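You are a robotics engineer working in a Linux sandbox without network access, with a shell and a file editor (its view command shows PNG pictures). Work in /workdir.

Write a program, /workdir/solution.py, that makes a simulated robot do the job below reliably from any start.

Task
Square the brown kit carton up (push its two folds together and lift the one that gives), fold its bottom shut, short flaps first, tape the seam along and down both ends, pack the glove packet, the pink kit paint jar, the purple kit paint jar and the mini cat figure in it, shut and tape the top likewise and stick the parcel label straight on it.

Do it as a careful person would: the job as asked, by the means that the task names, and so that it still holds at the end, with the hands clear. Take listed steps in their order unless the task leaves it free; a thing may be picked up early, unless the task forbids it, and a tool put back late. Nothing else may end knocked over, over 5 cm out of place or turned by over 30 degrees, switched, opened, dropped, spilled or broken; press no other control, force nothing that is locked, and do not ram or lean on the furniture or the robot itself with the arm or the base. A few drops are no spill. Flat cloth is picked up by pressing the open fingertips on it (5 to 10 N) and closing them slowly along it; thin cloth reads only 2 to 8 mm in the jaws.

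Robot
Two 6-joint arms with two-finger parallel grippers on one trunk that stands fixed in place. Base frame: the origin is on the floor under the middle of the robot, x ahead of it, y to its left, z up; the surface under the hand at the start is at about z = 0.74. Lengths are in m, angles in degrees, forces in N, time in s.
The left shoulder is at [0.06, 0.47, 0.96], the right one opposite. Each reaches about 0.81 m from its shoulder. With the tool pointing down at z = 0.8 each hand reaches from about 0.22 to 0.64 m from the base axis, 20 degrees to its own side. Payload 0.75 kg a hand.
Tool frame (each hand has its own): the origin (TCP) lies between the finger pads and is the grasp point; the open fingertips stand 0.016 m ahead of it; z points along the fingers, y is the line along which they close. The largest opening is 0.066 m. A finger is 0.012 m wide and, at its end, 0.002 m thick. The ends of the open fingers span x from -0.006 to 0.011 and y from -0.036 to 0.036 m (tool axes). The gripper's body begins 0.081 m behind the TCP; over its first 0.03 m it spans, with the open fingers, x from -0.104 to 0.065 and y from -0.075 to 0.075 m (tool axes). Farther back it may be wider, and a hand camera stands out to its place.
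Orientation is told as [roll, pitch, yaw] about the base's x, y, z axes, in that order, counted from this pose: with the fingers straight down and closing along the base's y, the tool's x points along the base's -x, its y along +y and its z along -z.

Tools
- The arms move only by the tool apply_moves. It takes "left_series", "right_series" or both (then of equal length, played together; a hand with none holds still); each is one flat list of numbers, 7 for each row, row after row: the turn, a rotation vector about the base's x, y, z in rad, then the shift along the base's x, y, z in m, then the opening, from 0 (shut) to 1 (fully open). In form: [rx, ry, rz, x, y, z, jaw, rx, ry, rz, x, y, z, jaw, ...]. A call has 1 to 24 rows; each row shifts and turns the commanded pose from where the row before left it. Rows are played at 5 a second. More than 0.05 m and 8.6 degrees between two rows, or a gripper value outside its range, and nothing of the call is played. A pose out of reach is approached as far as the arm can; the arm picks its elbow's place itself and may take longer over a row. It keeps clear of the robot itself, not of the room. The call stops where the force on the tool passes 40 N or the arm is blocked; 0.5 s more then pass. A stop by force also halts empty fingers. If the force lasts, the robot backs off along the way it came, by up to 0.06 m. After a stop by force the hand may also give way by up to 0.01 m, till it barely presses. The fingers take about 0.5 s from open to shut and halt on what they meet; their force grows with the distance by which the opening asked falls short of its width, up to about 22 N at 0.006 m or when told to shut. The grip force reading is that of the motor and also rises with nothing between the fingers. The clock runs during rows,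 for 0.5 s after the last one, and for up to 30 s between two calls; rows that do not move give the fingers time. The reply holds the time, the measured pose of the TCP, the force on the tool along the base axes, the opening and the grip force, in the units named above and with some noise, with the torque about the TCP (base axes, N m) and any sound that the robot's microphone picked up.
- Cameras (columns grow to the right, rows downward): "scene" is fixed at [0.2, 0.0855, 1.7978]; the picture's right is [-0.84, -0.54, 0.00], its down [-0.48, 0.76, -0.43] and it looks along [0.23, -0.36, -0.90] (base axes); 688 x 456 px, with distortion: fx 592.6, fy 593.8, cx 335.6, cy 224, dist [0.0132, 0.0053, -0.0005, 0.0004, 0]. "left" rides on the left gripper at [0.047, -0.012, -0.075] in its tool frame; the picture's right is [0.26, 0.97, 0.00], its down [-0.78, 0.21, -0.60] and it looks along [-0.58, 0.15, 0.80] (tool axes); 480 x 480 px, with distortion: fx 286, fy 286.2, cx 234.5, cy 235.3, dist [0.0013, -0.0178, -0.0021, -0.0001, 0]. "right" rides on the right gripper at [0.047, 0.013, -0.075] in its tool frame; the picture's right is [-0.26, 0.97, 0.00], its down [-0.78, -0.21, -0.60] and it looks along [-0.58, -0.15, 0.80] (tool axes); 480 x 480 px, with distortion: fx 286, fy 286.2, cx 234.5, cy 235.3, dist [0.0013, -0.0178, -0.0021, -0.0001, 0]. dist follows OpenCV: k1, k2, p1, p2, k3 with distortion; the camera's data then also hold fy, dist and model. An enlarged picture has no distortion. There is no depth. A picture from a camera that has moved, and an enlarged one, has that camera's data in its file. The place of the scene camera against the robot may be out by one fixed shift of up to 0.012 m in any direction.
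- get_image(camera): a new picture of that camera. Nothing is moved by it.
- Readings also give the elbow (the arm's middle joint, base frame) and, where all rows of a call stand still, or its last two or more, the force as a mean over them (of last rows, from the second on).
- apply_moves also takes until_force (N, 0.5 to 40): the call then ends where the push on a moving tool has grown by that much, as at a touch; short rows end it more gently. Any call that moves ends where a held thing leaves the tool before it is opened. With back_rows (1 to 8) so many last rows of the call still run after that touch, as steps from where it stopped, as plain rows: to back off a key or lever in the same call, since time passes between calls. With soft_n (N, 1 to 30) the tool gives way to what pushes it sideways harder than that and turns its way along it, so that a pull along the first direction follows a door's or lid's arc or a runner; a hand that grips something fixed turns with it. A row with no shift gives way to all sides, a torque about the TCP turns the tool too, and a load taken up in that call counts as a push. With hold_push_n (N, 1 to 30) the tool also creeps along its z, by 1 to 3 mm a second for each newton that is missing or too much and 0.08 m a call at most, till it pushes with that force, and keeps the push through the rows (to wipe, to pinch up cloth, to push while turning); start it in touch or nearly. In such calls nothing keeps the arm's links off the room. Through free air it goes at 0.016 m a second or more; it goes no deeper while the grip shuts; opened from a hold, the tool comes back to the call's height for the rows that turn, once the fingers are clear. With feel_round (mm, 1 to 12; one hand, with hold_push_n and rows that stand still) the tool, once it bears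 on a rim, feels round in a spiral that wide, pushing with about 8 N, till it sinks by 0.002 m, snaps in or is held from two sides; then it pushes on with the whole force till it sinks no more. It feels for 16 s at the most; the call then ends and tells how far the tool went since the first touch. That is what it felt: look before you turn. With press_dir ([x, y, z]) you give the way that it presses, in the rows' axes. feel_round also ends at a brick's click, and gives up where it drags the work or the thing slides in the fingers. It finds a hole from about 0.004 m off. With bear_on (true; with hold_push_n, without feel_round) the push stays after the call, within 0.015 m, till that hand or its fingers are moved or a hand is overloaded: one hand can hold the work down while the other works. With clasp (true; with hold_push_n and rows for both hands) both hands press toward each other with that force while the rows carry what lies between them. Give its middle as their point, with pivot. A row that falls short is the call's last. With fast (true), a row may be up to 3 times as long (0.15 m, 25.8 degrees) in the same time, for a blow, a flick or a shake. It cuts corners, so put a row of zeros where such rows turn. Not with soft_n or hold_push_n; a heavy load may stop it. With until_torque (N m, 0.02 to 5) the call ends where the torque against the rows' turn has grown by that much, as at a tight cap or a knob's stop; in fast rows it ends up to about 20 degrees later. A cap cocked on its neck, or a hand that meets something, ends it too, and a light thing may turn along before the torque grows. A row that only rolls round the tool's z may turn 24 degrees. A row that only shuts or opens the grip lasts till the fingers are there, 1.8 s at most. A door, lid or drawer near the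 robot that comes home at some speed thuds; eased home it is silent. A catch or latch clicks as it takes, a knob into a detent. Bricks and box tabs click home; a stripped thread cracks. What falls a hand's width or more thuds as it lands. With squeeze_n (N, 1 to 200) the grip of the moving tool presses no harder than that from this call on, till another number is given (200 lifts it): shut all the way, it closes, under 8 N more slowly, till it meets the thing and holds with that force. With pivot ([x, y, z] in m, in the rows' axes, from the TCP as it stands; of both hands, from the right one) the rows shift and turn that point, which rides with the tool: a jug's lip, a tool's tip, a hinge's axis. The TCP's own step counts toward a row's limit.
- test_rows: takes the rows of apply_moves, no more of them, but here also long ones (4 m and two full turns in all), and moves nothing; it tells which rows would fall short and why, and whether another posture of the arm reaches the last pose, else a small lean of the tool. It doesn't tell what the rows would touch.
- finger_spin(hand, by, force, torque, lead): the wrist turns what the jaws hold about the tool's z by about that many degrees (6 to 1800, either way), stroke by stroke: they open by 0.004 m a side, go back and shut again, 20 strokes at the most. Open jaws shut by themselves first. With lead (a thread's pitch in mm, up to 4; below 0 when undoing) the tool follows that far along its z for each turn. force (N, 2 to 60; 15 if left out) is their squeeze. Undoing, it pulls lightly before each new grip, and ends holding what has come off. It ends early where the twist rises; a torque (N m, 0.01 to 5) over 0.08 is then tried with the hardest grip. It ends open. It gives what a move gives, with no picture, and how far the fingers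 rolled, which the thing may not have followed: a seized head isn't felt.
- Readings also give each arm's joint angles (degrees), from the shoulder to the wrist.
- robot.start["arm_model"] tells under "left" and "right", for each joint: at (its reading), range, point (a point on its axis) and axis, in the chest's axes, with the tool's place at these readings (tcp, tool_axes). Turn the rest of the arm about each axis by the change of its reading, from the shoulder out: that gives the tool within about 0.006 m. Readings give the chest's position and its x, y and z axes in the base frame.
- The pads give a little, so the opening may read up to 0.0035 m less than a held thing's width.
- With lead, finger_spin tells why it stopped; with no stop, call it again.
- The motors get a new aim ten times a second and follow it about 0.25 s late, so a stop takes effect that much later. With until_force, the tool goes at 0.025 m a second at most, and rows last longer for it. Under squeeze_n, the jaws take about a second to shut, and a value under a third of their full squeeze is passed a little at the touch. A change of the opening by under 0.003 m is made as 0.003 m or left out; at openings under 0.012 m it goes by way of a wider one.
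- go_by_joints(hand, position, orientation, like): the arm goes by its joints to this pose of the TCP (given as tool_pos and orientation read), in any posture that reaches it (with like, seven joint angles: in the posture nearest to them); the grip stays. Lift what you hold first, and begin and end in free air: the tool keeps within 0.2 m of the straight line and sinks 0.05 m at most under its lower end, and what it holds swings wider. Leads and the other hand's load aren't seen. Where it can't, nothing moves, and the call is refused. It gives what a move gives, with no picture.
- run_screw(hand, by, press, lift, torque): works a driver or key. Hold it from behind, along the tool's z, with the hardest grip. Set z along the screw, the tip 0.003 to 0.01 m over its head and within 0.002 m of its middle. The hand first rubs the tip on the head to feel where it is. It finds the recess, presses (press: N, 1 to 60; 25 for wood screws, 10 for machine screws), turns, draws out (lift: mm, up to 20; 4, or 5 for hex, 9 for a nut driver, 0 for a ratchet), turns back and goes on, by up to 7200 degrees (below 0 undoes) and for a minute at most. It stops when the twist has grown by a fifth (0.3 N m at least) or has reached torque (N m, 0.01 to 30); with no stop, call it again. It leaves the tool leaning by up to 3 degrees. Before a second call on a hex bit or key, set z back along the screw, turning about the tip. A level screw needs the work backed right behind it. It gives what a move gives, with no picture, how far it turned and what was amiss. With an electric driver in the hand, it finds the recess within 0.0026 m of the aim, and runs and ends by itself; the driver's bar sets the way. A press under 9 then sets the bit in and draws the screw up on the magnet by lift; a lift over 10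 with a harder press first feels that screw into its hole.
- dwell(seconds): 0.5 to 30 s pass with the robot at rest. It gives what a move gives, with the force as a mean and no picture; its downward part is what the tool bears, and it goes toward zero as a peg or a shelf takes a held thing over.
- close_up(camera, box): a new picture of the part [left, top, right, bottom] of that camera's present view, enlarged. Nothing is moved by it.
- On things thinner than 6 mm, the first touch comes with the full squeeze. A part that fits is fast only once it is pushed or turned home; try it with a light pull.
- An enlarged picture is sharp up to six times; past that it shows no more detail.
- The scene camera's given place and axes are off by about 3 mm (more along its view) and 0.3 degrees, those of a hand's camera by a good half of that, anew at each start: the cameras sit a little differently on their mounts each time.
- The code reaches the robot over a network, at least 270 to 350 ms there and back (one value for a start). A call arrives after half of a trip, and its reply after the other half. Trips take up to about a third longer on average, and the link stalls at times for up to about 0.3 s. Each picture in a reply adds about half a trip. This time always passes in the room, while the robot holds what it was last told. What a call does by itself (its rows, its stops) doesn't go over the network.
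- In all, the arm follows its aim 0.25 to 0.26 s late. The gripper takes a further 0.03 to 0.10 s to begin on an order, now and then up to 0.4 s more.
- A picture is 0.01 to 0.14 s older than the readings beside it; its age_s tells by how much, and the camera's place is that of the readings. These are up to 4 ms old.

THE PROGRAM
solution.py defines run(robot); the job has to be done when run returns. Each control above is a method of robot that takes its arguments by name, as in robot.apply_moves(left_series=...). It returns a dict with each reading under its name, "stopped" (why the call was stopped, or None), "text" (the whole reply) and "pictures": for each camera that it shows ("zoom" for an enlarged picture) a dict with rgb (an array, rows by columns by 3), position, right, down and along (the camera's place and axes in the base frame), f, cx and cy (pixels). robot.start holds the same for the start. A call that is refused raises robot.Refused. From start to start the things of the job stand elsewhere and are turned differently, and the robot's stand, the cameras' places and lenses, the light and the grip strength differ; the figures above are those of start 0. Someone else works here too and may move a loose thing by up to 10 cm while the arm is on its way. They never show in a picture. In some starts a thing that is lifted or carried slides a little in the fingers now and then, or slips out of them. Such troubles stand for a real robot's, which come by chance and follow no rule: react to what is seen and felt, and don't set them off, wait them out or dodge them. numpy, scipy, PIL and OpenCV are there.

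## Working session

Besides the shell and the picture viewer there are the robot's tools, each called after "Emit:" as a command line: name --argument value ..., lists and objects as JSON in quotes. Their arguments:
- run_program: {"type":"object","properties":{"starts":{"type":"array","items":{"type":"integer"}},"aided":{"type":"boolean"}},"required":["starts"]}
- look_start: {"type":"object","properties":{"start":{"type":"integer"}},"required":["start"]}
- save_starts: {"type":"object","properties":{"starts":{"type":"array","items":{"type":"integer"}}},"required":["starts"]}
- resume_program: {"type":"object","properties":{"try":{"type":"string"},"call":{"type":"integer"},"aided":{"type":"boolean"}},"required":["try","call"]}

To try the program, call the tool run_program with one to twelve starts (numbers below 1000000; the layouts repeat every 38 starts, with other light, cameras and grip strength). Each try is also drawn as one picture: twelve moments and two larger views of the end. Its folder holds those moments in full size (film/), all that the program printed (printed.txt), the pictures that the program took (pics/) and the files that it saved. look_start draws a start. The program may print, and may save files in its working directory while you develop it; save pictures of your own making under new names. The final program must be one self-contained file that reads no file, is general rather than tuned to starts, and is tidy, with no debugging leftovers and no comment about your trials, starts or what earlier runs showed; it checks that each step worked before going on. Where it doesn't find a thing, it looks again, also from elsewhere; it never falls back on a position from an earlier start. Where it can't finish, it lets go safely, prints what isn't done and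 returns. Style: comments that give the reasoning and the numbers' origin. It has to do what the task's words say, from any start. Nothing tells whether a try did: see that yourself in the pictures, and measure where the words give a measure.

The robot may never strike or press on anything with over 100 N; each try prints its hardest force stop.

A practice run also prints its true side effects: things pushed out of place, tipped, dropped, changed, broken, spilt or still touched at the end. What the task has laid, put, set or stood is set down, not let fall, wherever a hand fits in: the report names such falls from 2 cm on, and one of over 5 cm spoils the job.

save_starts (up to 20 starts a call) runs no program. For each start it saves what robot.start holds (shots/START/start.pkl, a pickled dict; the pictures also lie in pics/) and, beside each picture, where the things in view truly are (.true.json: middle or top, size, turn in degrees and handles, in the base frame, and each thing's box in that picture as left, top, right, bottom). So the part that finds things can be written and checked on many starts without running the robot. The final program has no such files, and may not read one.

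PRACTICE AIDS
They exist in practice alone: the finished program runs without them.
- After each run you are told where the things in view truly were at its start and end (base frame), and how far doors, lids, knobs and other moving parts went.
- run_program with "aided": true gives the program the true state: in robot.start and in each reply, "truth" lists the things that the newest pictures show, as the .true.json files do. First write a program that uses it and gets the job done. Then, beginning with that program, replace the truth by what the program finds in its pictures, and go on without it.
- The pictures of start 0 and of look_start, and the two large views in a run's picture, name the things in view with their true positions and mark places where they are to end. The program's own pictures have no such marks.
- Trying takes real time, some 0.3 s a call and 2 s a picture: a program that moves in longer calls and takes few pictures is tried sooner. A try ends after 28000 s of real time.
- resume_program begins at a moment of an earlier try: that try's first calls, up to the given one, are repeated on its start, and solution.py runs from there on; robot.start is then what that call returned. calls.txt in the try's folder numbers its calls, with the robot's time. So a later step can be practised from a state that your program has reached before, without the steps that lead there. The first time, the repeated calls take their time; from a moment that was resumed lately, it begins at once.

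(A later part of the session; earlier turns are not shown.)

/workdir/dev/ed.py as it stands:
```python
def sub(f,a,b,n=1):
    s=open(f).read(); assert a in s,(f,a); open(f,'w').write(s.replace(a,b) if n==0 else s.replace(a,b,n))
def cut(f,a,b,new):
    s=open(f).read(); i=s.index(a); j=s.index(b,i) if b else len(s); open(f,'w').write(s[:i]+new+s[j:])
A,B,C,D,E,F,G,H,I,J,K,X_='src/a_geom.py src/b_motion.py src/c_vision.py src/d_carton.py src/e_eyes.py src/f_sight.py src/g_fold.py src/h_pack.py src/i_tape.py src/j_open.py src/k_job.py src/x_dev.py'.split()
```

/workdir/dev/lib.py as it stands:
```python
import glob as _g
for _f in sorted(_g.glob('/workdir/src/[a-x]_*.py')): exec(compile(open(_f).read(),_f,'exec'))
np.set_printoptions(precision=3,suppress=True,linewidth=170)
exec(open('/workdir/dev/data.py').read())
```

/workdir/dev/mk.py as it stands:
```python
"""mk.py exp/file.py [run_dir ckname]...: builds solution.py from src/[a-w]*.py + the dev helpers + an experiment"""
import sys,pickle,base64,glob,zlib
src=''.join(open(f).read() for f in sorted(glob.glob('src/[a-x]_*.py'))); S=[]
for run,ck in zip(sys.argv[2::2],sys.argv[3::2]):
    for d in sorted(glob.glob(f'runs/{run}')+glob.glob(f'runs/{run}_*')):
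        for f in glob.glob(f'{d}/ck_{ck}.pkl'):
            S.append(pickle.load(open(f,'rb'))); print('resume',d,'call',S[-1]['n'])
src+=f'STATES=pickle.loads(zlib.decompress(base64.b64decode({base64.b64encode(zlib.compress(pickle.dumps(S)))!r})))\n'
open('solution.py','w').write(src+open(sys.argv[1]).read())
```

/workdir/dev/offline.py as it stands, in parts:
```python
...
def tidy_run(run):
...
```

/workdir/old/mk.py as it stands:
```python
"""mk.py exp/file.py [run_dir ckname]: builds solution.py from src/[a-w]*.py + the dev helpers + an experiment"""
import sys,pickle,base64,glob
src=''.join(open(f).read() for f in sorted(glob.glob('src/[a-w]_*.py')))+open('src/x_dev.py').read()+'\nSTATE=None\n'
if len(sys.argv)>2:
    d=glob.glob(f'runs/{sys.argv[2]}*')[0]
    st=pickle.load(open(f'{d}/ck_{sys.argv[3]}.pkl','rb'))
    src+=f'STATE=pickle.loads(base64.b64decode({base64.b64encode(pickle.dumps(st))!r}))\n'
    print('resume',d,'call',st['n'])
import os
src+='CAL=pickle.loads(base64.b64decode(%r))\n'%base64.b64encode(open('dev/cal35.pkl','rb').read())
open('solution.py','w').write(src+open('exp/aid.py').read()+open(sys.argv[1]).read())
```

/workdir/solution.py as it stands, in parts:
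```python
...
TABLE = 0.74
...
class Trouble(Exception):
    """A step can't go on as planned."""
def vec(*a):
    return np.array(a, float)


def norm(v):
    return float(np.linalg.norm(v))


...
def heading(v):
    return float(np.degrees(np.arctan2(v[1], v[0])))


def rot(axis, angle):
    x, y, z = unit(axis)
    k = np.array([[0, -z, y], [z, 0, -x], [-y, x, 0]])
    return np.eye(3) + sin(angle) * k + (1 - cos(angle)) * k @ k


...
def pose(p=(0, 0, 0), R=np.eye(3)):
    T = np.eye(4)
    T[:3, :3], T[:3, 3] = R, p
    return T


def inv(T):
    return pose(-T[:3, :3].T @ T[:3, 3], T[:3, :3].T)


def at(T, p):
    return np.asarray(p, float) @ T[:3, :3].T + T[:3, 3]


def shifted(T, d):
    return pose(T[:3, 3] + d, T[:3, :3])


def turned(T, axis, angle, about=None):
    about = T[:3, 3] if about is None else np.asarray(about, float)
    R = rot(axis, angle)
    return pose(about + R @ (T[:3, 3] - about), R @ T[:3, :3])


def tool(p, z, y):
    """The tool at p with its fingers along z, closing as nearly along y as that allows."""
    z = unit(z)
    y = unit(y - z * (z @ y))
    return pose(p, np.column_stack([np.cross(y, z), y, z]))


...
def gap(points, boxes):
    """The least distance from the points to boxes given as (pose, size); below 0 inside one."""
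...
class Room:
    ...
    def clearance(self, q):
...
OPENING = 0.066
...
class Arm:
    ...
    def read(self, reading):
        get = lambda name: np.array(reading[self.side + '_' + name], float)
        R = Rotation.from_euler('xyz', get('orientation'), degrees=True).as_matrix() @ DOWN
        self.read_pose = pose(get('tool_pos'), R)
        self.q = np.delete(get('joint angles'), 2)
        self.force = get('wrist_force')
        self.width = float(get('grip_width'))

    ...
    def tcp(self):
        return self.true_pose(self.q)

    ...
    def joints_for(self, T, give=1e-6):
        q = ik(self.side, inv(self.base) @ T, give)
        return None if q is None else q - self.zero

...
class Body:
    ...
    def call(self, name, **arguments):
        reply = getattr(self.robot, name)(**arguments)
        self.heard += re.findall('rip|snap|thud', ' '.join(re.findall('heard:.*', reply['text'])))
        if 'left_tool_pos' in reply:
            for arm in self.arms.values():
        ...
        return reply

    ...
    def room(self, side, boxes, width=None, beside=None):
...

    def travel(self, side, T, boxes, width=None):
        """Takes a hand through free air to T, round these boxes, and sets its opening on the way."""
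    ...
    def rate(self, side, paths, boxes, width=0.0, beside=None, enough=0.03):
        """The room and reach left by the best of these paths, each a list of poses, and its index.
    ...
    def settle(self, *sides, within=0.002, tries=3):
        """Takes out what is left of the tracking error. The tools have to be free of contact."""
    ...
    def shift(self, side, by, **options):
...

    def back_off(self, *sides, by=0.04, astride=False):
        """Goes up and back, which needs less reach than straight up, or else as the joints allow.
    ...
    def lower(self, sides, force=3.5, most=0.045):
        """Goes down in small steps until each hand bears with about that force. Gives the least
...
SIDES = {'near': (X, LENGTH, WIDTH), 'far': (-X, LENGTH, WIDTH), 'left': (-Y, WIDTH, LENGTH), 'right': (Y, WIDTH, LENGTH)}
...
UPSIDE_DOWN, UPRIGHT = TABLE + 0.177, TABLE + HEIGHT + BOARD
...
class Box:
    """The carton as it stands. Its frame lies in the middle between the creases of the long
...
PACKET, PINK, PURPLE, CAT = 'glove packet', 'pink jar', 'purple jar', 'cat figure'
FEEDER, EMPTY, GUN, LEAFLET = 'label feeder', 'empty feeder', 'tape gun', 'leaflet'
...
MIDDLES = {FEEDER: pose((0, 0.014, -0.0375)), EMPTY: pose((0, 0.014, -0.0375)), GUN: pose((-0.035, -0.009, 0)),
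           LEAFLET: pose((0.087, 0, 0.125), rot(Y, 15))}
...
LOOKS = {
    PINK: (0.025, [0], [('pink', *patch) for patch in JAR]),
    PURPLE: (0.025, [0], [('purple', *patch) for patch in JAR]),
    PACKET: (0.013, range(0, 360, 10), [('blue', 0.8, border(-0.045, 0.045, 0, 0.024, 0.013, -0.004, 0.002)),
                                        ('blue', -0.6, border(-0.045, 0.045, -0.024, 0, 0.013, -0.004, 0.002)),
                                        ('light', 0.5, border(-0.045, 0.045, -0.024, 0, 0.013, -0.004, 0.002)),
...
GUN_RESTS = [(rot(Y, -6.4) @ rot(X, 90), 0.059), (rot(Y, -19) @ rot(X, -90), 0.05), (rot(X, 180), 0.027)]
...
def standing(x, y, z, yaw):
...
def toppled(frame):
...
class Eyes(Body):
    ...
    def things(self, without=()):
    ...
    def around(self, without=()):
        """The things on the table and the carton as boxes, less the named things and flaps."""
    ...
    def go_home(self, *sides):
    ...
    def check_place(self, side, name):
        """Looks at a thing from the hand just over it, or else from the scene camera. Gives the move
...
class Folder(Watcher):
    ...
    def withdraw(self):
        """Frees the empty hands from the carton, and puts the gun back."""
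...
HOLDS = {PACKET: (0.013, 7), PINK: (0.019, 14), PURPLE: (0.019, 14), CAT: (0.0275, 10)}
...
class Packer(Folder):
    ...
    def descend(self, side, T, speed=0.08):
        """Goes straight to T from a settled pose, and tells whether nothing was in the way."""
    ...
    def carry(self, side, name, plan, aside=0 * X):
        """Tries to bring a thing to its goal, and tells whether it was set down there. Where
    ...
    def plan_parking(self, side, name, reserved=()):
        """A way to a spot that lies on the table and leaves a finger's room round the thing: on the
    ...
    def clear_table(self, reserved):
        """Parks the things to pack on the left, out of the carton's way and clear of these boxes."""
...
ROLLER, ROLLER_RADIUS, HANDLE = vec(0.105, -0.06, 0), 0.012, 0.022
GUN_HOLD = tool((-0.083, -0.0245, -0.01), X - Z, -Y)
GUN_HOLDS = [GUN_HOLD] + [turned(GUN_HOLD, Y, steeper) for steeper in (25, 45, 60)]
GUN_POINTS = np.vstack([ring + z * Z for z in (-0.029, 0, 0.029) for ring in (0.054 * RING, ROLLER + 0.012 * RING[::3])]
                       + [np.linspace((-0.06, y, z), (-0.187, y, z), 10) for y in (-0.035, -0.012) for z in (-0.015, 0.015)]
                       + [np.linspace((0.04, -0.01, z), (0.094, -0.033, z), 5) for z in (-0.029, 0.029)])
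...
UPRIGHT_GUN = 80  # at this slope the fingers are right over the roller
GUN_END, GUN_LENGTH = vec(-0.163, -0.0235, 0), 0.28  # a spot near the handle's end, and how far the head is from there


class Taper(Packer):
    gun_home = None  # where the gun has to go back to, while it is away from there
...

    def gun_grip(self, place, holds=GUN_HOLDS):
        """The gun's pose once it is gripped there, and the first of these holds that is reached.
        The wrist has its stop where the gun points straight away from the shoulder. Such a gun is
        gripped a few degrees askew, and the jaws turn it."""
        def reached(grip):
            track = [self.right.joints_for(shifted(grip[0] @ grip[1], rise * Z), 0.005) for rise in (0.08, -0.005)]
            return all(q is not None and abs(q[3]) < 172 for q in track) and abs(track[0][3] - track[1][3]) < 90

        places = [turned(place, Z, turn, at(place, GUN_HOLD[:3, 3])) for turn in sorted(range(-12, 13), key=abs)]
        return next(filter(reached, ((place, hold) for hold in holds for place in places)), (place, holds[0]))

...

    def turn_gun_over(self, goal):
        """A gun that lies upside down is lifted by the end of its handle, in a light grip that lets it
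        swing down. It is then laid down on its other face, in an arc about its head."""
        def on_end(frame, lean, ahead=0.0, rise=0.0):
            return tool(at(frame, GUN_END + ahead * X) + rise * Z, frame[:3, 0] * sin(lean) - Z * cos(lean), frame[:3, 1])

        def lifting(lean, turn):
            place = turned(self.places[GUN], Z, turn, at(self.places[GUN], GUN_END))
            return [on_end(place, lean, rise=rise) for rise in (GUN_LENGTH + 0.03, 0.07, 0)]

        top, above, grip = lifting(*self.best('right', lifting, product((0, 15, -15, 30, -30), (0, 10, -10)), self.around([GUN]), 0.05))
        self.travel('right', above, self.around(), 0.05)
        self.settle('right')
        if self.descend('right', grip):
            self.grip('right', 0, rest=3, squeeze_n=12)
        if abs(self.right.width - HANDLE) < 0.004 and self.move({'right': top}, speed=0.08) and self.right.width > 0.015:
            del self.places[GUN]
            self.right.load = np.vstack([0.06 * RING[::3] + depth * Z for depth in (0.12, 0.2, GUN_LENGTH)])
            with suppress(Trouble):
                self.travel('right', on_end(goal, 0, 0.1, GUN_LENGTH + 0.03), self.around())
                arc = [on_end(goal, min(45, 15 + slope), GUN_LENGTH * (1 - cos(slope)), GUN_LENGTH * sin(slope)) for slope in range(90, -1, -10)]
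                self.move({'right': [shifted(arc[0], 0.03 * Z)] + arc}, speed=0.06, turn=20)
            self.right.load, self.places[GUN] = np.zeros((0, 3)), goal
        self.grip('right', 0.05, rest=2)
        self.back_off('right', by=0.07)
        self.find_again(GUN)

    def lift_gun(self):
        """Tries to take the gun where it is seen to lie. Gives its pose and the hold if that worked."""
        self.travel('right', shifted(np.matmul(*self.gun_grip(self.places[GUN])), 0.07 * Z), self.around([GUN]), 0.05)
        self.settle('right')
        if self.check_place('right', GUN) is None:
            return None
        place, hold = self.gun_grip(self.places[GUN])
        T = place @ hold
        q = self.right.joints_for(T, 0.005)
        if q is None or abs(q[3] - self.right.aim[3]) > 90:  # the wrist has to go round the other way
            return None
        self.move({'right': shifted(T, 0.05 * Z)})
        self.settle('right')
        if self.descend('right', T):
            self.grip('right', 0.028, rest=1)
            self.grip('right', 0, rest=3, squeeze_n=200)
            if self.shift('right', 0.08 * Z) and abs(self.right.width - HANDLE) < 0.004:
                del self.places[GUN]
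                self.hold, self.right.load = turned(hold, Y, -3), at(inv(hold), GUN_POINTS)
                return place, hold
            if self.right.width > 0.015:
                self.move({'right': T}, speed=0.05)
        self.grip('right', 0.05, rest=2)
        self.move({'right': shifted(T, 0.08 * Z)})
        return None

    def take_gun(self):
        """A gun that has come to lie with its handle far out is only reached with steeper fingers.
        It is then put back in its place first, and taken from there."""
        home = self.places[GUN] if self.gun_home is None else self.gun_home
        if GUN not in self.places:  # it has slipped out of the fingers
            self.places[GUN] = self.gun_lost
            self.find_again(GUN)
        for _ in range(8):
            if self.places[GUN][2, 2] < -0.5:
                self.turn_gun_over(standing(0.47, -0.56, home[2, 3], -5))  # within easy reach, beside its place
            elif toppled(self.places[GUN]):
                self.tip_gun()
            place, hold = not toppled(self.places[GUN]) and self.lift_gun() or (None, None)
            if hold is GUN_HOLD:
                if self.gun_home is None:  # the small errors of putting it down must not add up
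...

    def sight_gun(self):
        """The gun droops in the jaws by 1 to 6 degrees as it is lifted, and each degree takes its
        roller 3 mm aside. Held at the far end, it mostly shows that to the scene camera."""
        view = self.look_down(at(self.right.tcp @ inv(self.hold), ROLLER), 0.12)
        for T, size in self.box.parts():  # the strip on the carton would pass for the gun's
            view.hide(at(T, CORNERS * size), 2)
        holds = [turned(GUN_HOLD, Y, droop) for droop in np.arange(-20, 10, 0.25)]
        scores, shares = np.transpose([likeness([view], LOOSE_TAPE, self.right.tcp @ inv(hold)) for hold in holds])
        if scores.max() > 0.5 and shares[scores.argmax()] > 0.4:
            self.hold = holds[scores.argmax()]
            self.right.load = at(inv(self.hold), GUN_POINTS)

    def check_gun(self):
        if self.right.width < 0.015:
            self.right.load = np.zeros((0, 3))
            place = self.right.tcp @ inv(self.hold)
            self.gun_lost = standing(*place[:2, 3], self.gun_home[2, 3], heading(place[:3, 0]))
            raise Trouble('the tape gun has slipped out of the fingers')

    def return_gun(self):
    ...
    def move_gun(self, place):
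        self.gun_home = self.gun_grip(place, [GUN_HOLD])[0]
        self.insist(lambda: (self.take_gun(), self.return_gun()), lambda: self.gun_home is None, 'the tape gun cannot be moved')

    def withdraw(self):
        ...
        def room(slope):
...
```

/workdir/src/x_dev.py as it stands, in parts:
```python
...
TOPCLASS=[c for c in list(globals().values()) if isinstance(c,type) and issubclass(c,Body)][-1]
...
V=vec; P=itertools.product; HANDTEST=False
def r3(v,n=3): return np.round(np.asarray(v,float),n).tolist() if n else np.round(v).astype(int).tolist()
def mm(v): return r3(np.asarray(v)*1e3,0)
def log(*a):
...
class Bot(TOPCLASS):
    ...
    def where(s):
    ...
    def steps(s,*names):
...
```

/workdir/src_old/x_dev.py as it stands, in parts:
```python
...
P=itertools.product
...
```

```bash
cd /workdir && python3 - <<'EOF'
exec(open('dev/ed.py').read())
s=open(I).read()
s=s.replace("GUN_HOLDS = [GUN_HOLD] + [turned(GUN_HOLD, Y, steeper) for steeper in (25, 45, 60)]\n","")
s=s.replace("""GUN_END, GUN_LENGTH = vec(-0.163, -0.0235, 0), 0.28  # a spot near the handle's end, and how far the head is from there
""","""GUN_END, GUN_LENGTH = vec(-0.163, -0.0235, 0), 0.28  # a spot near the handle's end, and how far the head is from there
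GUN_WAIST = vec(-0.1, -0.0235, 0)  # from here on the handle is free of the plate on all four sides
GUN_SPOT = standing(0.47, -0.56, TABLE + LOOKS[GUN][0], -5)  # within easy reach, and clear of the carton and the leaflet
""")
a=s.index("    def gun_grip("); b=s.index("    def turn_gun_over(")
s=s[:a]+'''    def gun_grip(self, place):
        """The gun's pose once it is gripped there. The wrist has its stop where the gun points straight
        away from the shoulder. Such a gun is gripped a few degrees askew, and the jaws turn it."""
        def reached(place):
            track = [self.right.joints_for(shifted(place @ GUN_HOLD, rise * Z), 0.005) for rise in (0.08, -0.005)]
            return all(q is not None and abs(q[3]) < 172 for q in track) and abs(track[0][3] - track[1][3]) < 90

        places = [turned(place, Z, turn, at(place, GUN_HOLD[:3, 3])) for turn in sorted(range(-12, 13), key=abs)]
        return next(filter(reached, places), place)

    def gun_below(self):
        place = self.right.tcp @ inv(self.hold)
        return standing(*place[:2, 3], GUN_SPOT[2, 3], heading(place[:3, 0]))

    def lay_gun(self, goal):
        """A gun that stands on edge, leans on something or lies far out is taken by the upright sides of
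        its handle, with the fingers as steep as need be. From its edge the hand can roll it by 50 degrees
        before it meets the table; that is twice what it takes for the gun to settle on its plate."""
        def reached(place, steeper, roll, turns):
            hold = turned(tool(GUN_WAIST - 0.005 * Z, rot(Y, steeper) @ (X - Z), -Y), X, up + roll, GUN_WAIST)
            paths = ([shifted(T, 0.1 * Z), T] for turn in turns for T in [turned(place @ hold, Z, turn)])
            return next((path for path in paths if self.rate('right', [path], self.around([GUN]), OPENING)[0] > 0.003), [])

        frame = self.places[GUN]
        up = max((0, 90, -90), key=lambda roll: (frame[:3, :3] @ rot(X, roll))[2, 2])
        goal = goal @ pose(R=rot(X, -up * 40 / 90))
        goal = shifted(goal, (TABLE - at(goal, GUN_POINTS)[:, 2].min()) * Z)
        ways = (reached(frame, steeper, roll, (0, 8, -8)) + reached(goal, steeper, 0, (0, 15, -15, 30, 45))
                for roll in (0, 15, -15, 30, -30) for steeper in (0, 20, 45, 65))
        way = next((way for way in ways if len(way) == 4), None)
        if way is None:
            raise Trouble('the tape gun is out of reach')
        above, grip, over, put = way
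        self.travel('right', above, self.around(), OPENING)
        self.settle('right')
        if self.descend('right', grip):
            self.grip('right', 0, rest=3, squeeze_n=200)
        if 0.018 < self.right.width < 0.04 and self.move({'right': above}, speed=0.08):
            self.hold = inv(self.places.pop(GUN)) @ grip
            self.right.load = at(inv(self.hold), GUN_POINTS)
            with suppress(Trouble):
                if self.travel('right', over, self.around()):
                    self.move({'right': shifted(put, 0.01 * Z)}, speed=0.06)
            with suppress(Trouble):
                self.lower(['right'], 3, 0.15 * (self.right.width > 0.015))
            self.right.load, self.places[GUN] = np.zeros((0, 3)), self.gun_below()
        self.grip('right', OPENING, rest=2)
        self.back_off('right', by=0.07, astride=True)
        self.find_again(GUN)

'''+s[b:]
a=s.index("    def lift_gun("); b=s.index("    def sight_gun(")
s=s[:a]+'''    def lift_gun(self):
        """Tries to take the gun where it is seen to lie. Gives its pose if that worked."""
        above = shifted(self.gun_grip(self.places[GUN]) @ GUN_HOLD, 0.07 * Z)
        if self.rate('right', [[above]], self.around([GUN]), 0.05)[0] < 0:
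            return None
        self.travel('right', above, self.around([GUN]), 0.05)
        self.settle('right')
        if self.check_place('right', GUN) is None:
            return None
        place = self.gun_grip(self.places[GUN])
        T = place @ GUN_HOLD
        q = self.right.joints_for(T, 0.005)
        if q is None or abs(q[3] - self.right.aim[3]) > 90:  # the wrist has to go round the other way
            return None
        self.move({'right': shifted(T, 0.05 * Z)})
        self.settle('right')
        if self.descend('right', T):
            self.grip('right', 0.028, rest=1)
            self.grip('right', 0, rest=3, squeeze_n=200)
            if self.shift('right', 0.08 * Z) and abs(self.right.width - HANDLE) < 0.004:
                del self.places[GUN]
                self.hold, self.right.load = turned(GUN_HOLD, Y, -3), at(inv(GUN_HOLD), GUN_POINTS)
                return place
            if self.right.width > 0.015:
                self.move({'right': T}, speed=0.05)
        self.grip('right', 0.05, rest=2)
        self.move({'right': shifted(T, 0.08 * Z)})
        return None

    def take_gun(self):
        """A gun that doesn't lie on its plate, or can't be taken where it is, is first laid where it can."""
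        home, misses = self.places[GUN] if self.gun_home is None else self.gun_home, 0
        if GUN not in self.places:  # it has slipped out of the fingers
            self.places[GUN] = self.gun_lost
            self.find_again(GUN)
        for _ in range(12):
            if toppled(self.places[GUN]) or misses == 3:
                self.gun_home, misses = self.gun_grip(home), 0
                (self.turn_gun_over if self.places[GUN][2, 2] < -0.5 else self.lay_gun)(GUN_SPOT)
                continue
            place, misses = self.lift_gun(), misses + 1
            if place is not None:
                if self.gun_home is None:  # the small errors of putting it down must not add up
                    self.gun_home = self.gun_grip(home) if norm((place - home)[:2, 3]) < 0.03 else place
                return
        raise Trouble('the tape gun cannot be picked up')

'''+s[b:]
s=s.replace("""            self.right.load = np.zeros((0, 3))
            place = self.right.tcp @ inv(self.hold)
            self.gun_lost = standing(*place[:2, 3], self.gun_home[2, 3], heading(place[:3, 0]))
""","""            self.right.load, self.gun_lost = np.zeros((0, 3)), self.gun_below()
""")
s=s.replace("self.gun_home = self.gun_grip(place, [GUN_HOLD])[0]","self.gun_home = self.gun_grip(place)")
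open(I,'w').write(s)
EOF
grep -n "gun_grip\|GUN_HOLDS\|tip_gun" src/*.py
cat > exp/h4.py <<'EOF'
class B2(Bot):
    def tr_(s,key):
        t=s.now.get(key); return t and (mm(at(s.gauge,V(*t['centre']))),t['yaw'],t['tilt'])
    def find_again(s,name):
        TOPCLASS.find_again(s,name); K=s.places[name]
        log(s.n,'AGAIN',name,mm((K@MIDDLES.get(name,np.eye(4)))[:3,3]),round(heading(K[:3,0])),r3(K[2,:3],1),'true',s.tr_({GUN:'red tape gun',CAT:'mini cat figure'}.get(name,'')))
    def lay_gun(s,g): log(s.n,'lay'); TOPCLASS.lay_gun(s,g)
    def lift_gun(s): r=TOPCLASS.lift_gun(s); r is None and log(s.n,'lift failed'); return r
    def move(s,*a,**k):
        r=Bot.move(s,*a,**k); w=s.where()
        if 'lay_gun' in w and 'find_again' not in w and 'lower' not in w: s.call('get_image',camera='scene'); log(s.n,'  mv',r,mm(s.right.tcp[:3,3]),r3(s.right.tcp[:3,2],1),mm(s.right.lag),f'{s.right.width*1e3:.1f}',s.tr_('red tape gun'))
        return r
    def rel(s):
        t=s.now.get('mini cat figure'); return t and (mm(at(inv(s.left.tcp),at(s.gauge,V(*t['centre'])))),t['tilt'])
    def grip(s,side,width,**k):
        if 'squeeze_n' in k and s.where().endswith('pick>grip'): s.note_=[s.rel(),mm(s.left.lag)]
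        r=TOPCLASS.grip(s,side,width,**k)
        if 'squeeze_n' in k and s.where().endswith('pick>grip'): s.note_+=[f'w{s.left.width*1e3:.1f}',s.rel()]
        return r
    def pick(s,side,name,T):
        s.note_=[]; r=TOPCLASS.pick(s,side,name,T)
        if name==CAT and s.note_: log(s.n,'PICK',HOLDS[CAT],mm(T[:2,3]),round(heading(T[:3,1])),r,*s.note_,f'w{s.left.width*1e3:.1f}',r and s.rel())
        return r
def run(robot):
    b=B2(robot,STATES); b.steps('survey'); rng=np.random.default_rng(int(abs(robot.start['left_tool_pos'][0])*1e5))
    try:
        b.clear_table([])
        for k in range(7):
            HOLDS[CAT]=(0.0275,10)
            for n in range(3):
                if not toppled(b.places[CAT]): break
                pl=b.plan_parking('left',CAT)
                if pl: b.carry('left',CAT,pl)
            if toppled(b.places[CAT]): break
            HOLDS[CAT]=[(0.0275,10),(0.0305,10),(0.0245,10)][k%3]; b.misses[CAT]=0
            spots=[standing(rng.uniform(0.33,0.54),rng.uniform(0.15,min(0.4,b.left_edge-0.09)),TABLE+0.0385,rng.uniform(0,360)) for _ in range(200)]
            spots=[K for K in spots if gap(K[:3,3][None],b.things([CAT]))>0.06][:1]
            if not spots: break
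            hold=tool((HOLDS[CAT][0]+0.0008)*Z,rot(Y,8*(-1)**k)@-Z,Y); K=b.places[CAT]
            i=b.rate('left',[[shifted(K@pose(R=rot(Z,y))@hold,0.07*Z),K@pose(R=rot(Z,y))@hold] for y in (0,180)],b.around([CAT]),0.05)
            j=b.rate('left',[[shifted(spots[0]@pose(R=rot(Z,y))@hold,0.07*Z),spots[0]@pose(R=rot(Z,y))@hold] for y in (0,180)],b.around([CAT]),0.05)
            if i[0]<0.003 or j[0]<0.003: continue
            plan=K@pose(R=rot(Z,180*i[1]))@hold,spots[0]@pose(R=rot(Z,180*j[1]))@hold,spots[0]
            b.carry('left',CAT,plan)
        b.go_home('left')
    except Trouble as e: log('trouble',e); b.left.load=np.zeros((0,3)); b.places.setdefault(CAT,pose((0.4,0.5,0.76)))
    for sign in (-1,rng.choice([1,-1])):
      try:
        b.take_gun()
        for _ in range(200):
            K=standing(rng.uniform(0.45,0.62),rng.uniform(-0.5,-0.25),TABLE+0.075,rng.uniform(20,120))@pose(R=rot(Y,rng.uniform(-5,15))@rot(X,90*sign))
            T=K@b.hold; qq=b.right.joints_for(T)
            if qq is not None and b.room('right',b.around()).clearance(qq)>0.004: break
        else: log('no drop pose'); b.return_gun(); continue
        b.travel('right',T,b.around()); b.grip('right',0.06,rest=3); b.shift('right',-0.05*T[:3,2]); b.shift('right',0.05*Z); b.grip('right',0,rest=3); log(b.n,'DROP',sign,mm(K[:3,3]),round(heading(K[:3,0])))
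        with suppress(Trouble): b.check_gun()
        b.withdraw(); b.move_gun(b.gun_home); log(b.n,'BACK')
      except Trouble as e: log('trouble',e,traceback.format_exc()[-400:]); break
EOF
python3 dev/mk.py exp/h4.py && python3 -c "import ast;ast.parse(open('solution.py').read())" && cat > /tmp/t.py <<'EOF'
exec(open('/workdir/dev/offline.py').read())
b,view=tidy_run('133_start278'); b.box=Box(standing(0.36,-0.115,UPSIDE_DOWN,125)); b.box.flaps.update(dict.fromkeys(SIDES,90))
class Stop(Exception): pass
def tv(side,T,*a): 
    f=sys._getframe(1).f_locals; print('  grip',mm(f['grip'][:3,3]),r3(f['grip'][:3,2],2),'put',mm(f['put'][:3,3]),r3(f['put'][:3,2],2),r3(f['put'][:3,1],2),r3(b.right.joints_for(f['put']),0)); raise Stop
b.travel=tv
for i,(x,y,h) in P(range(-1,3),((0.576,-0.3,73),(0.651,-0.329,54),(0.681,-0.35,51),(0.58,-0.3,150),(0.5,-0.35,110),(0.46,-0.75,75),(0.5,-0.6,-15))):
    R,z=(np.eye(3),0.029) if i<0 else GUN_RESTS[i][:2]
    b.places[GUN]=standing(x,y,TABLE+z,h)@pose(R=R); print(i,x,y,h,end=' '); t=time.time()
    try: b.lay_gun(GUN_SPOT)
    except Stop: pass
    except Trouble as e: print(e)
EOF
OMP_NUM_THREADS=1 python3 /tmp/t.py
```

```text
src/i_tape.py:32:    def gun_grip(self, place):
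src/i_tape.py:111:        above = shifted(self.gun_grip(self.places[GUN]) @ GUN_HOLD, 0.07 * Z)
src/i_tape.py:118:        place = self.gun_grip(self.places[GUN])
src/i_tape.py:146:                self.gun_home, misses = self.gun_grip(home), 0
src/i_tape.py:152:                    self.gun_home = self.gun_grip(home) if norm((place - home)[:2, 3]) < 0.03 else place
src/i_tape.py:186:        self.gun_home = self.gun_grip(place)
-1 0.576 -0.3 73   grip [569, -403, 764] [0.21, 0.68, -0.71] put [368, -575, 764] [0.7, -0.06, -0.71] [-0.09, -1.0, 0.0] [-29, 26, 153, 156, 41, 2]
-1 0.651 -0.329 54   grip [611, -424, 764] [0.42, 0.57, -0.71] put [368, -575, 764] [0.7, -0.06, -0.71] [-0.09, -1.0, 0.0] [-29, 26, 153, 156, 41, 2]
-1 0.681 -0.35 51   grip [636, -443, 764] [0.44, 0.55, -0.71] put [368, -575, 764] [0.7, -0.06, -0.71] [-0.09, -1.0, 0.0] [-29, 26, 153, 156, 41, 2]
-1 0.58 -0.3 150   grip [678, -330, 764] [0.32, -0.13, -0.94] put [368, -575, 764] [-0.34, 0.03, -0.94] [-0.09, -1.0, 0.0] [-16, 31, 111, -5, 56, 173]
-1 0.5 -0.35 110   grip [556, -436, 764] [-0.24, 0.66, -0.71] put [368, -575, 764] [0.7, -0.06, -0.71] [-0.09, -1.0, 0.0] [-29, 26, 153, 156, 41, 2]
-1 0.46 -0.75 75   grip [457, -853, 764] [0.0, 0.0, -1.0] put [368, -575, 764] [0.0, -0.0, -1.0] [-0.09, -1.0, 0.0] [-19, 22, 126, 0, 30, 168]
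-1 0.5 -0.6 -15   grip [397, -597, 764] [0.68, -0.18, -0.71] put [368, -575, 764] [0.7, -0.06, -0.71] [-0.09, -1.0, 0.0] [-29, 26, 153, 156, 41, 2]
0 0.576 -0.3 73   grip [548, -392, 760] [0.15, 0.5, -0.85] put [368, -573, 790] [0.36, -0.73, -0.58] [-0.06, -0.64, 0.77] [10, 27, 143, -99, 50, -81]
0 0.651 -0.329 54   grip [594, -407, 760] [0.31, 0.42, -0.85] put [368, -573, 790] [0.36, -0.73, -0.58] [-0.06, -0.64, 0.77] [10, 27, 143, -99, 50, -81]
0 0.681 -0.35 51   grip [620, -425, 760] [0.33, 0.4, -0.85] put [368, -573, 790] [0.36, -0.73, -0.58] [-0.06, -0.64, 0.77] [10, 27, 143, -99, 50, -81]
0 0.58 -0.3 150 the tape gun is out of reach
0 0.5 -0.35 110   grip [533, -440, 760] [-0.18, 0.49, -0.85] put [368, -573, 790] [0.36, -0.73, -0.58] [-0.06, -0.64, 0.77] [10, 27, 143, -99, 50, -81]
0 0.46 -0.75 75   grip [435, -843, 760] [0.2, 0.48, -0.85] put [368, -573, 790] [0.36, -0.73, -0.58] [-0.06, -0.64, 0.77] [10, 27, 143, -99, 50, -81]
0 0.5 -0.6 -15   grip [407, -575, 760] [0.11, -0.01, -0.99] put [368, -573, 790] [-0.07, -0.76, -0.64] [-0.06, -0.64, 0.77] [9, 30, 126, -60, 57, -116]
1 0.576 -0.3 73   grip [547, -396, 775] [0.2, 0.66, -0.72] put [369, -565, 809] [0.48, 0.65, -0.58] [-0.06, -0.64, -0.77] [-47, 27, 129, 65, 59, 99]
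1 0.651 -0.329 54   grip [592, -410, 775] [0.41, 0.56, -0.72] put [369, -565, 809] [0.48, 0.65, -0.58] [-0.06, -0.64, -0.77] [-47, 27, 129, 65, 59, 99]
1 0.681 -0.35 51   grip [618, -428, 775] [0.44, 0.54, -0.72] put [369, -565, 809] [0.48, 0.65, -0.58] [-0.06, -0.64, -0.77] [-47, 27, 129, 65, 59, 99]
1 0.58 -0.3 150   grip [668, -349, 775] [0.17, 0.17, -0.97] put [369, -565, 809] [-0.28, 0.75, -0.6] [-0.06, -0.64, -0.77] [-34, 40, 98, 28, 87, 131]
1 0.5 -0.35 110   grip [534, -445, 775] [-0.24, 0.65, -0.72] put [369, -565, 809] [0.48, 0.65, -0.58] [-0.06, -0.64, -0.77] [-47, 27, 129, 65, 59, 99]
1 0.46 -0.75 75   grip [434, -847, 775] [0.08, 0.31, -0.95] put [369, -565, 809] [0.07, 0.76, -0.64] [-0.06, -0.64, -0.77] [-40, 33, 112, 41, 72, 121]
1 0.5 -0.6 -15   grip [403, -574, 775] [0.69, -0.08, -0.72] put [369, -565, 809] [0.48, 0.65, -0.58] [-0.06, -0.64, -0.77] [-47, 27, 129, 65, 59, 99]
2 0.576 -0.3 73   grip [561, -348, 881] [-0.03, -0.08, -1.0] put [369, -565, 809] [0.75, 0.48, -0.45] [-0.06, -0.64, -0.77] [-50, 29, 141, 92, 60, 72]
2 0.651 -0.329 54   grip [624, -371, 882] [0.28, -0.22, -0.94] put [369, -565, 809] [0.75, 0.48, -0.45] [-0.06, -0.64, -0.77] [-50, 29, 141, 92, 60, 72]
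2 0.681 -0.35 51   grip [652, -390, 882] [0.27, -0.23, -0.94] put [369, -565, 809] [0.75, 0.48, -0.45] [-0.06, -0.64, -0.77] [-50, 29, 141, 92, 60, 72]
2 0.58 -0.3 150   grip [623, -325, 881] [0.37, -0.21, -0.91] put [369, -565, 809] [0.48, 0.65, -0.58] [-0.06, -0.64, -0.77] [-47, 27, 129, 65, 59, 99]
2 0.5 -0.35 110   grip [517, -397, 881] [0.03, -0.08, -1.0] put [369, -565, 809] [0.75, 0.48, -0.45] [-0.06, -0.64, -0.77] [-50, 29, 141, 92, 60, 72]
2 0.46 -0.75 75   grip [447, -798, 881] [-0.02, -0.08, -1.0] put [369, -565, 809] [0.75, 0.48, -0.45] [-0.06, -0.64, -0.77] [-50, 29, 141, 92, 60, 72]
2 0.5 -0.6 -15   grip [452, -587, 881] [-0.09, 0.01, -1.0] put [369, -565, 809] [0.75, 0.48, -0.45] [-0.06, -0.64, -0.77] [-50, 29, 141, 92, 60, 72]
```

```bash
cd /workdir && ls && ls old exp && cat exp/h4.py
```

```text
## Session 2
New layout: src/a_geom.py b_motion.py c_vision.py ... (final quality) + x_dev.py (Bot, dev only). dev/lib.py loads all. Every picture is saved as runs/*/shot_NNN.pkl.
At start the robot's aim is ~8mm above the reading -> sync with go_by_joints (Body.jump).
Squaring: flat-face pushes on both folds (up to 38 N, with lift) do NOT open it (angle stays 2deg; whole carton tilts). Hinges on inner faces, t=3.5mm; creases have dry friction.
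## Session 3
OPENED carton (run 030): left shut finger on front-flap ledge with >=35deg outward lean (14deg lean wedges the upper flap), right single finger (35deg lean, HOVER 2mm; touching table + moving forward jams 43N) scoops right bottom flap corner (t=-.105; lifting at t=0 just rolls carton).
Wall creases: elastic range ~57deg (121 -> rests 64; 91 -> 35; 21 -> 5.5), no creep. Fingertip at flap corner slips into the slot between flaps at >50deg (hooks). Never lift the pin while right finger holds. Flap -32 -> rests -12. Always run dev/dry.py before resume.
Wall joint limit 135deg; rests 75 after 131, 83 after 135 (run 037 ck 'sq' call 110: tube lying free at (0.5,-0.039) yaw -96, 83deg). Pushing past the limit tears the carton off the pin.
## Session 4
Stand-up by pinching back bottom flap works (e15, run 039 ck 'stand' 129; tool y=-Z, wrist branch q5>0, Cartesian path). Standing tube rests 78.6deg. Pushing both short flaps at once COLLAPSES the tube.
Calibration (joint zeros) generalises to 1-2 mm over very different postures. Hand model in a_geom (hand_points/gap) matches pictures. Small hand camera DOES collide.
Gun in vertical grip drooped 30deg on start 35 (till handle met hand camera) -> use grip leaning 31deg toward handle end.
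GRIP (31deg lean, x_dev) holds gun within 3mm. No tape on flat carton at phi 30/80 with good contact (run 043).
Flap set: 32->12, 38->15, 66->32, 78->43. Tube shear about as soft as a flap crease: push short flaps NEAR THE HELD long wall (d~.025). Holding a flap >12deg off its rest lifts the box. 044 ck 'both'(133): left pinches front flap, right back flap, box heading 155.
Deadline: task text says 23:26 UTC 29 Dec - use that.
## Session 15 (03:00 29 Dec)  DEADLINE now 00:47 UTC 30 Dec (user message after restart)
batch 113 (44 min): 1 5 16 28 COMPLETE. 3/17/30 feeder push short (arm yields 35 mm), 10 edge-on flap misfit, 27 first flap sheared tube, 29 packet clipped feeder & stood on end, 34 label laying reach, 13 jar moved to (.684,-.026) out of reach. Slip starts: 0 28 30 36. A slipped thing not picked up again is reported "let fall".
## Session 19 (08:30 29 Dec) batch 121 aided: 31 32 34 35 37 14 15 30 6 + 3
- batch 121 (8/12): 31 pick reach; 32,41 find_box in seal_top; 30 cat to floor
- fixed: believes thresholds, can_follow in pick, cat parking (narrow grip, deeper, edge margin), lateral tape search. batch 122 aided: 31 30 14 114 116 119 123 127 136 142 147 150
- batch 122: 10/12 (31 cat narrow grip loop; 30 label 7 deg + gun out of reach) -> fixed: BENT_LABEL, misses/rank, GUN_HOLDS. dev/final.py builds the tidy solution.py. batch 123: UNAIDED tidy 220-231
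- batch 123 unaided 8/12: 220 feeder not seen; 225 cat cannot be put in; 226 gun upside down; 229 final find_box (physically done); 228 cat lies in carton
- batch 127 unaided 8/9 (232-243; 233,240,242 not runnable): 234 tape does not stick to end
- 128: harness aided, press regulated by jaw width, second pass within 0.02
17:50 batch 130 (aided) 9/11; fixed: near flap pushed 14 mm from held wall, label seen in hand, hand-camera fallback. final_133.py = tidy build for unaided batch 133 (269-279)
18:45 batch 133 confirmed in pictures 9/10 (final_133.py = fallback). 270, 277: first cat grip failed; 278 gun against leaflet
__pycache__
dev
exp
old
pics
runs
shots
solution.py
src
src_old
start0
v
exp:
e1.py
e10.py
e11.py
e12.py
e13.py
e14.py
e15.py
e16.py
e17.py
e18.py
e19.py
e2.py
e20.py
e21.py
e22.py
e23.py
e24.py
e25.py
e26.py
e27.py
e28.py
e29.py
e3.py
e30.py
e31.py
e32.py
e33.py
e34.py
e35.py
e36.py
e37.py
e38.py
e39.py
e4.py
e40.py
e41.py
e42.py
e43.py
e44.py
e5.py
e6.py
e7.py
e8.py
e9.py
f1.py
f2.py
f3.py
f4.py
f5.py
f6.py
f7.py
f8.py
f9.py
g1.py
g2.py
g3.py
g4.py
h1.py
h2.py
h3.py
h4.py

old:
aid.py
final_123.py
final_127.py
final_133.py
mk.py
src_133
src_b109
src_b113
src_b116
src_b117
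src_b118
src_b120
src_b122
src_b123
src_b123x
src_b127
x_base_v1.py
x_dev.py
class B2(Bot):
    def tr_(s,key):
        t=s.now.get(key); return t and (mm(at(s.gauge,V(*t['centre']))),t['yaw'],t['tilt'])
    def find_again(s,name):
        TOPCLASS.find_again(s,name); K=s.places[name]
        log(s.n,'AGAIN',name,mm((K@MIDDLES.get(name,np.eye(4)))[:3,3]),round(heading(K[:3,0])),r3(K[2,:3],1),'true',s.tr_({GUN:'red tape gun',CAT:'mini cat figure'}.get(name,'')))
    def lay_gun(s,g): log(s.n,'lay'); TOPCLASS.lay_gun(s,g)
    def lift_gun(s): r=TOPCLASS.lift_gun(s); r is None and log(s.n,'lift failed'); return r
    def move(s,*a,**k):
        r=Bot.move(s,*a,**k); w=s.where()
        if 'lay_gun' in w and 'find_again' not in w and 'lower' not in w: s.call('get_image',camera='scene'); log(s.n,'  mv',r,mm(s.right.tcp[:3,3]),r3(s.right.tcp[:3,2],1),mm(s.right.lag),f'{s.right.width*1e3:.1f}',s.tr_('red tape gun'))
        return r
    def rel(s):
        t=s.now.get('mini cat figure'); return t and (mm(at(inv(s.left.tcp),at(s.gauge,V(*t['centre'])))),t['tilt'])
    def grip(s,side,width,**k):
        if 'squeeze_n' in k and s.where().endswith('pick>grip'): s.note_=[s.rel(),mm(s.left.lag)]
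        r=TOPCLASS.grip(s,side,width,**k)
        if 'squeeze_n' in k and s.where().endswith('pick>grip'): s.note_+=[f'w{s.left.width*1e3:.1f}',s.rel()]
        return r
    def pick(s,side,name,T):
        s.note_=[]; r=TOPCLASS.pick(s,side,name,T)
        if name==CAT and s.note_: log(s.n,'PICK',HOLDS[CAT],mm(T[:2,3]),round(heading(T[:3,1])),r,*s.note_,f'w{s.left.width*1e3:.1f}',r and s.rel())
        return r
def run(robot):
    b=B2(robot,STATES); b.steps('survey'); rng=np.random.default_rng(int(abs(robot.start['left_tool_pos'][0])*1e5))
    try:
        b.clear_table([])
        for k in range(7):
            HOLDS[CAT]=(0.0275,10)
            for n in range(3):
                if not toppled(b.places[CAT]): break
                pl=b.plan_parking('left',CAT)
                if pl: b.carry('left',CAT,pl)
            if toppled(b.places[CAT]): break
            HOLDS[CAT]=[(0.0275,10),(0.0305,10),(0.0245,10)][k%3]; b.misses[CAT]=0
            spots=[standing(rng.uniform(0.33,0.54),rng.uniform(0.15,min(0.4,b.left_edge-0.09)),TABLE+0.0385,rng.uniform(0,360)) for _ in range(200)]
            spots=[K for K in spots if gap(K[:3,3][None],b.things([CAT]))>0.06][:1]
            if not spots: break
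            hold=tool((HOLDS[CAT][0]+0.0008)*Z,rot(Y,8*(-1)**k)@-Z,Y); K=b.places[CAT]
            i=b.rate('left',[[shifted(K@pose(R=rot(Z,y))@hold,0.07*Z),K@pose(R=rot(Z,y))@hold] for y in (0,180)],b.around([CAT]),0.05)
            j=b.rate('left',[[shifted(spots[0]@pose(R=rot(Z,y))@hold,0.07*Z),spots[0]@pose(R=rot(Z,y))@hold] for y in (0,180)],b.around([CAT]),0.05)
            if i[0]<0.003 or j[0]<0.003: continue
            plan=K@pose(R=rot(Z,180*i[1]))@hold,spots[0]@pose(R=rot(Z,180*j[1]))@hold,spots[0]
            b.carry('left',CAT,plan)
        b.go_home('left')
    except Trouble as e: log('trouble',e); b.left.load=np.zeros((0,3)); b.places.setdefault(CAT,pose((0.4,0.5,0.76)))
    for sign in (-1,rng.choice([1,-1])):
      try:
        b.take_gun()
        for _ in range(200):
            K=standing(rng.uniform(0.45,0.62),rng.uniform(-0.5,-0.25),TABLE+0.075,rng.uniform(20,120))@pose(R=rot(Y,rng.uniform(-5,15))@rot(X,90*sign))
            T=K@b.hold; qq=b.right.joints_for(T)
            if qq is not None and b.room('right',b.around()).clearance(qq)>0.004: break
        else: log('no drop pose'); b.return_gun(); continue
        b.travel('right',T,b.around()); b.grip('right',0.06,rest=3); b.shift('right',-0.05*T[:3,2]); b.shift('right',0.05*Z); b.grip('right',0,rest=3); log(b.n,'DROP',sign,mm(K[:3,3]),round(heading(K[:3,0])))
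        with suppress(Trouble): b.check_gun()
        b.withdraw(); b.move_gun(b.gun_home); log(b.n,'BACK')
      except Trouble as e: log('trouble',e,traceback.format_exc()[-400:]); break
```

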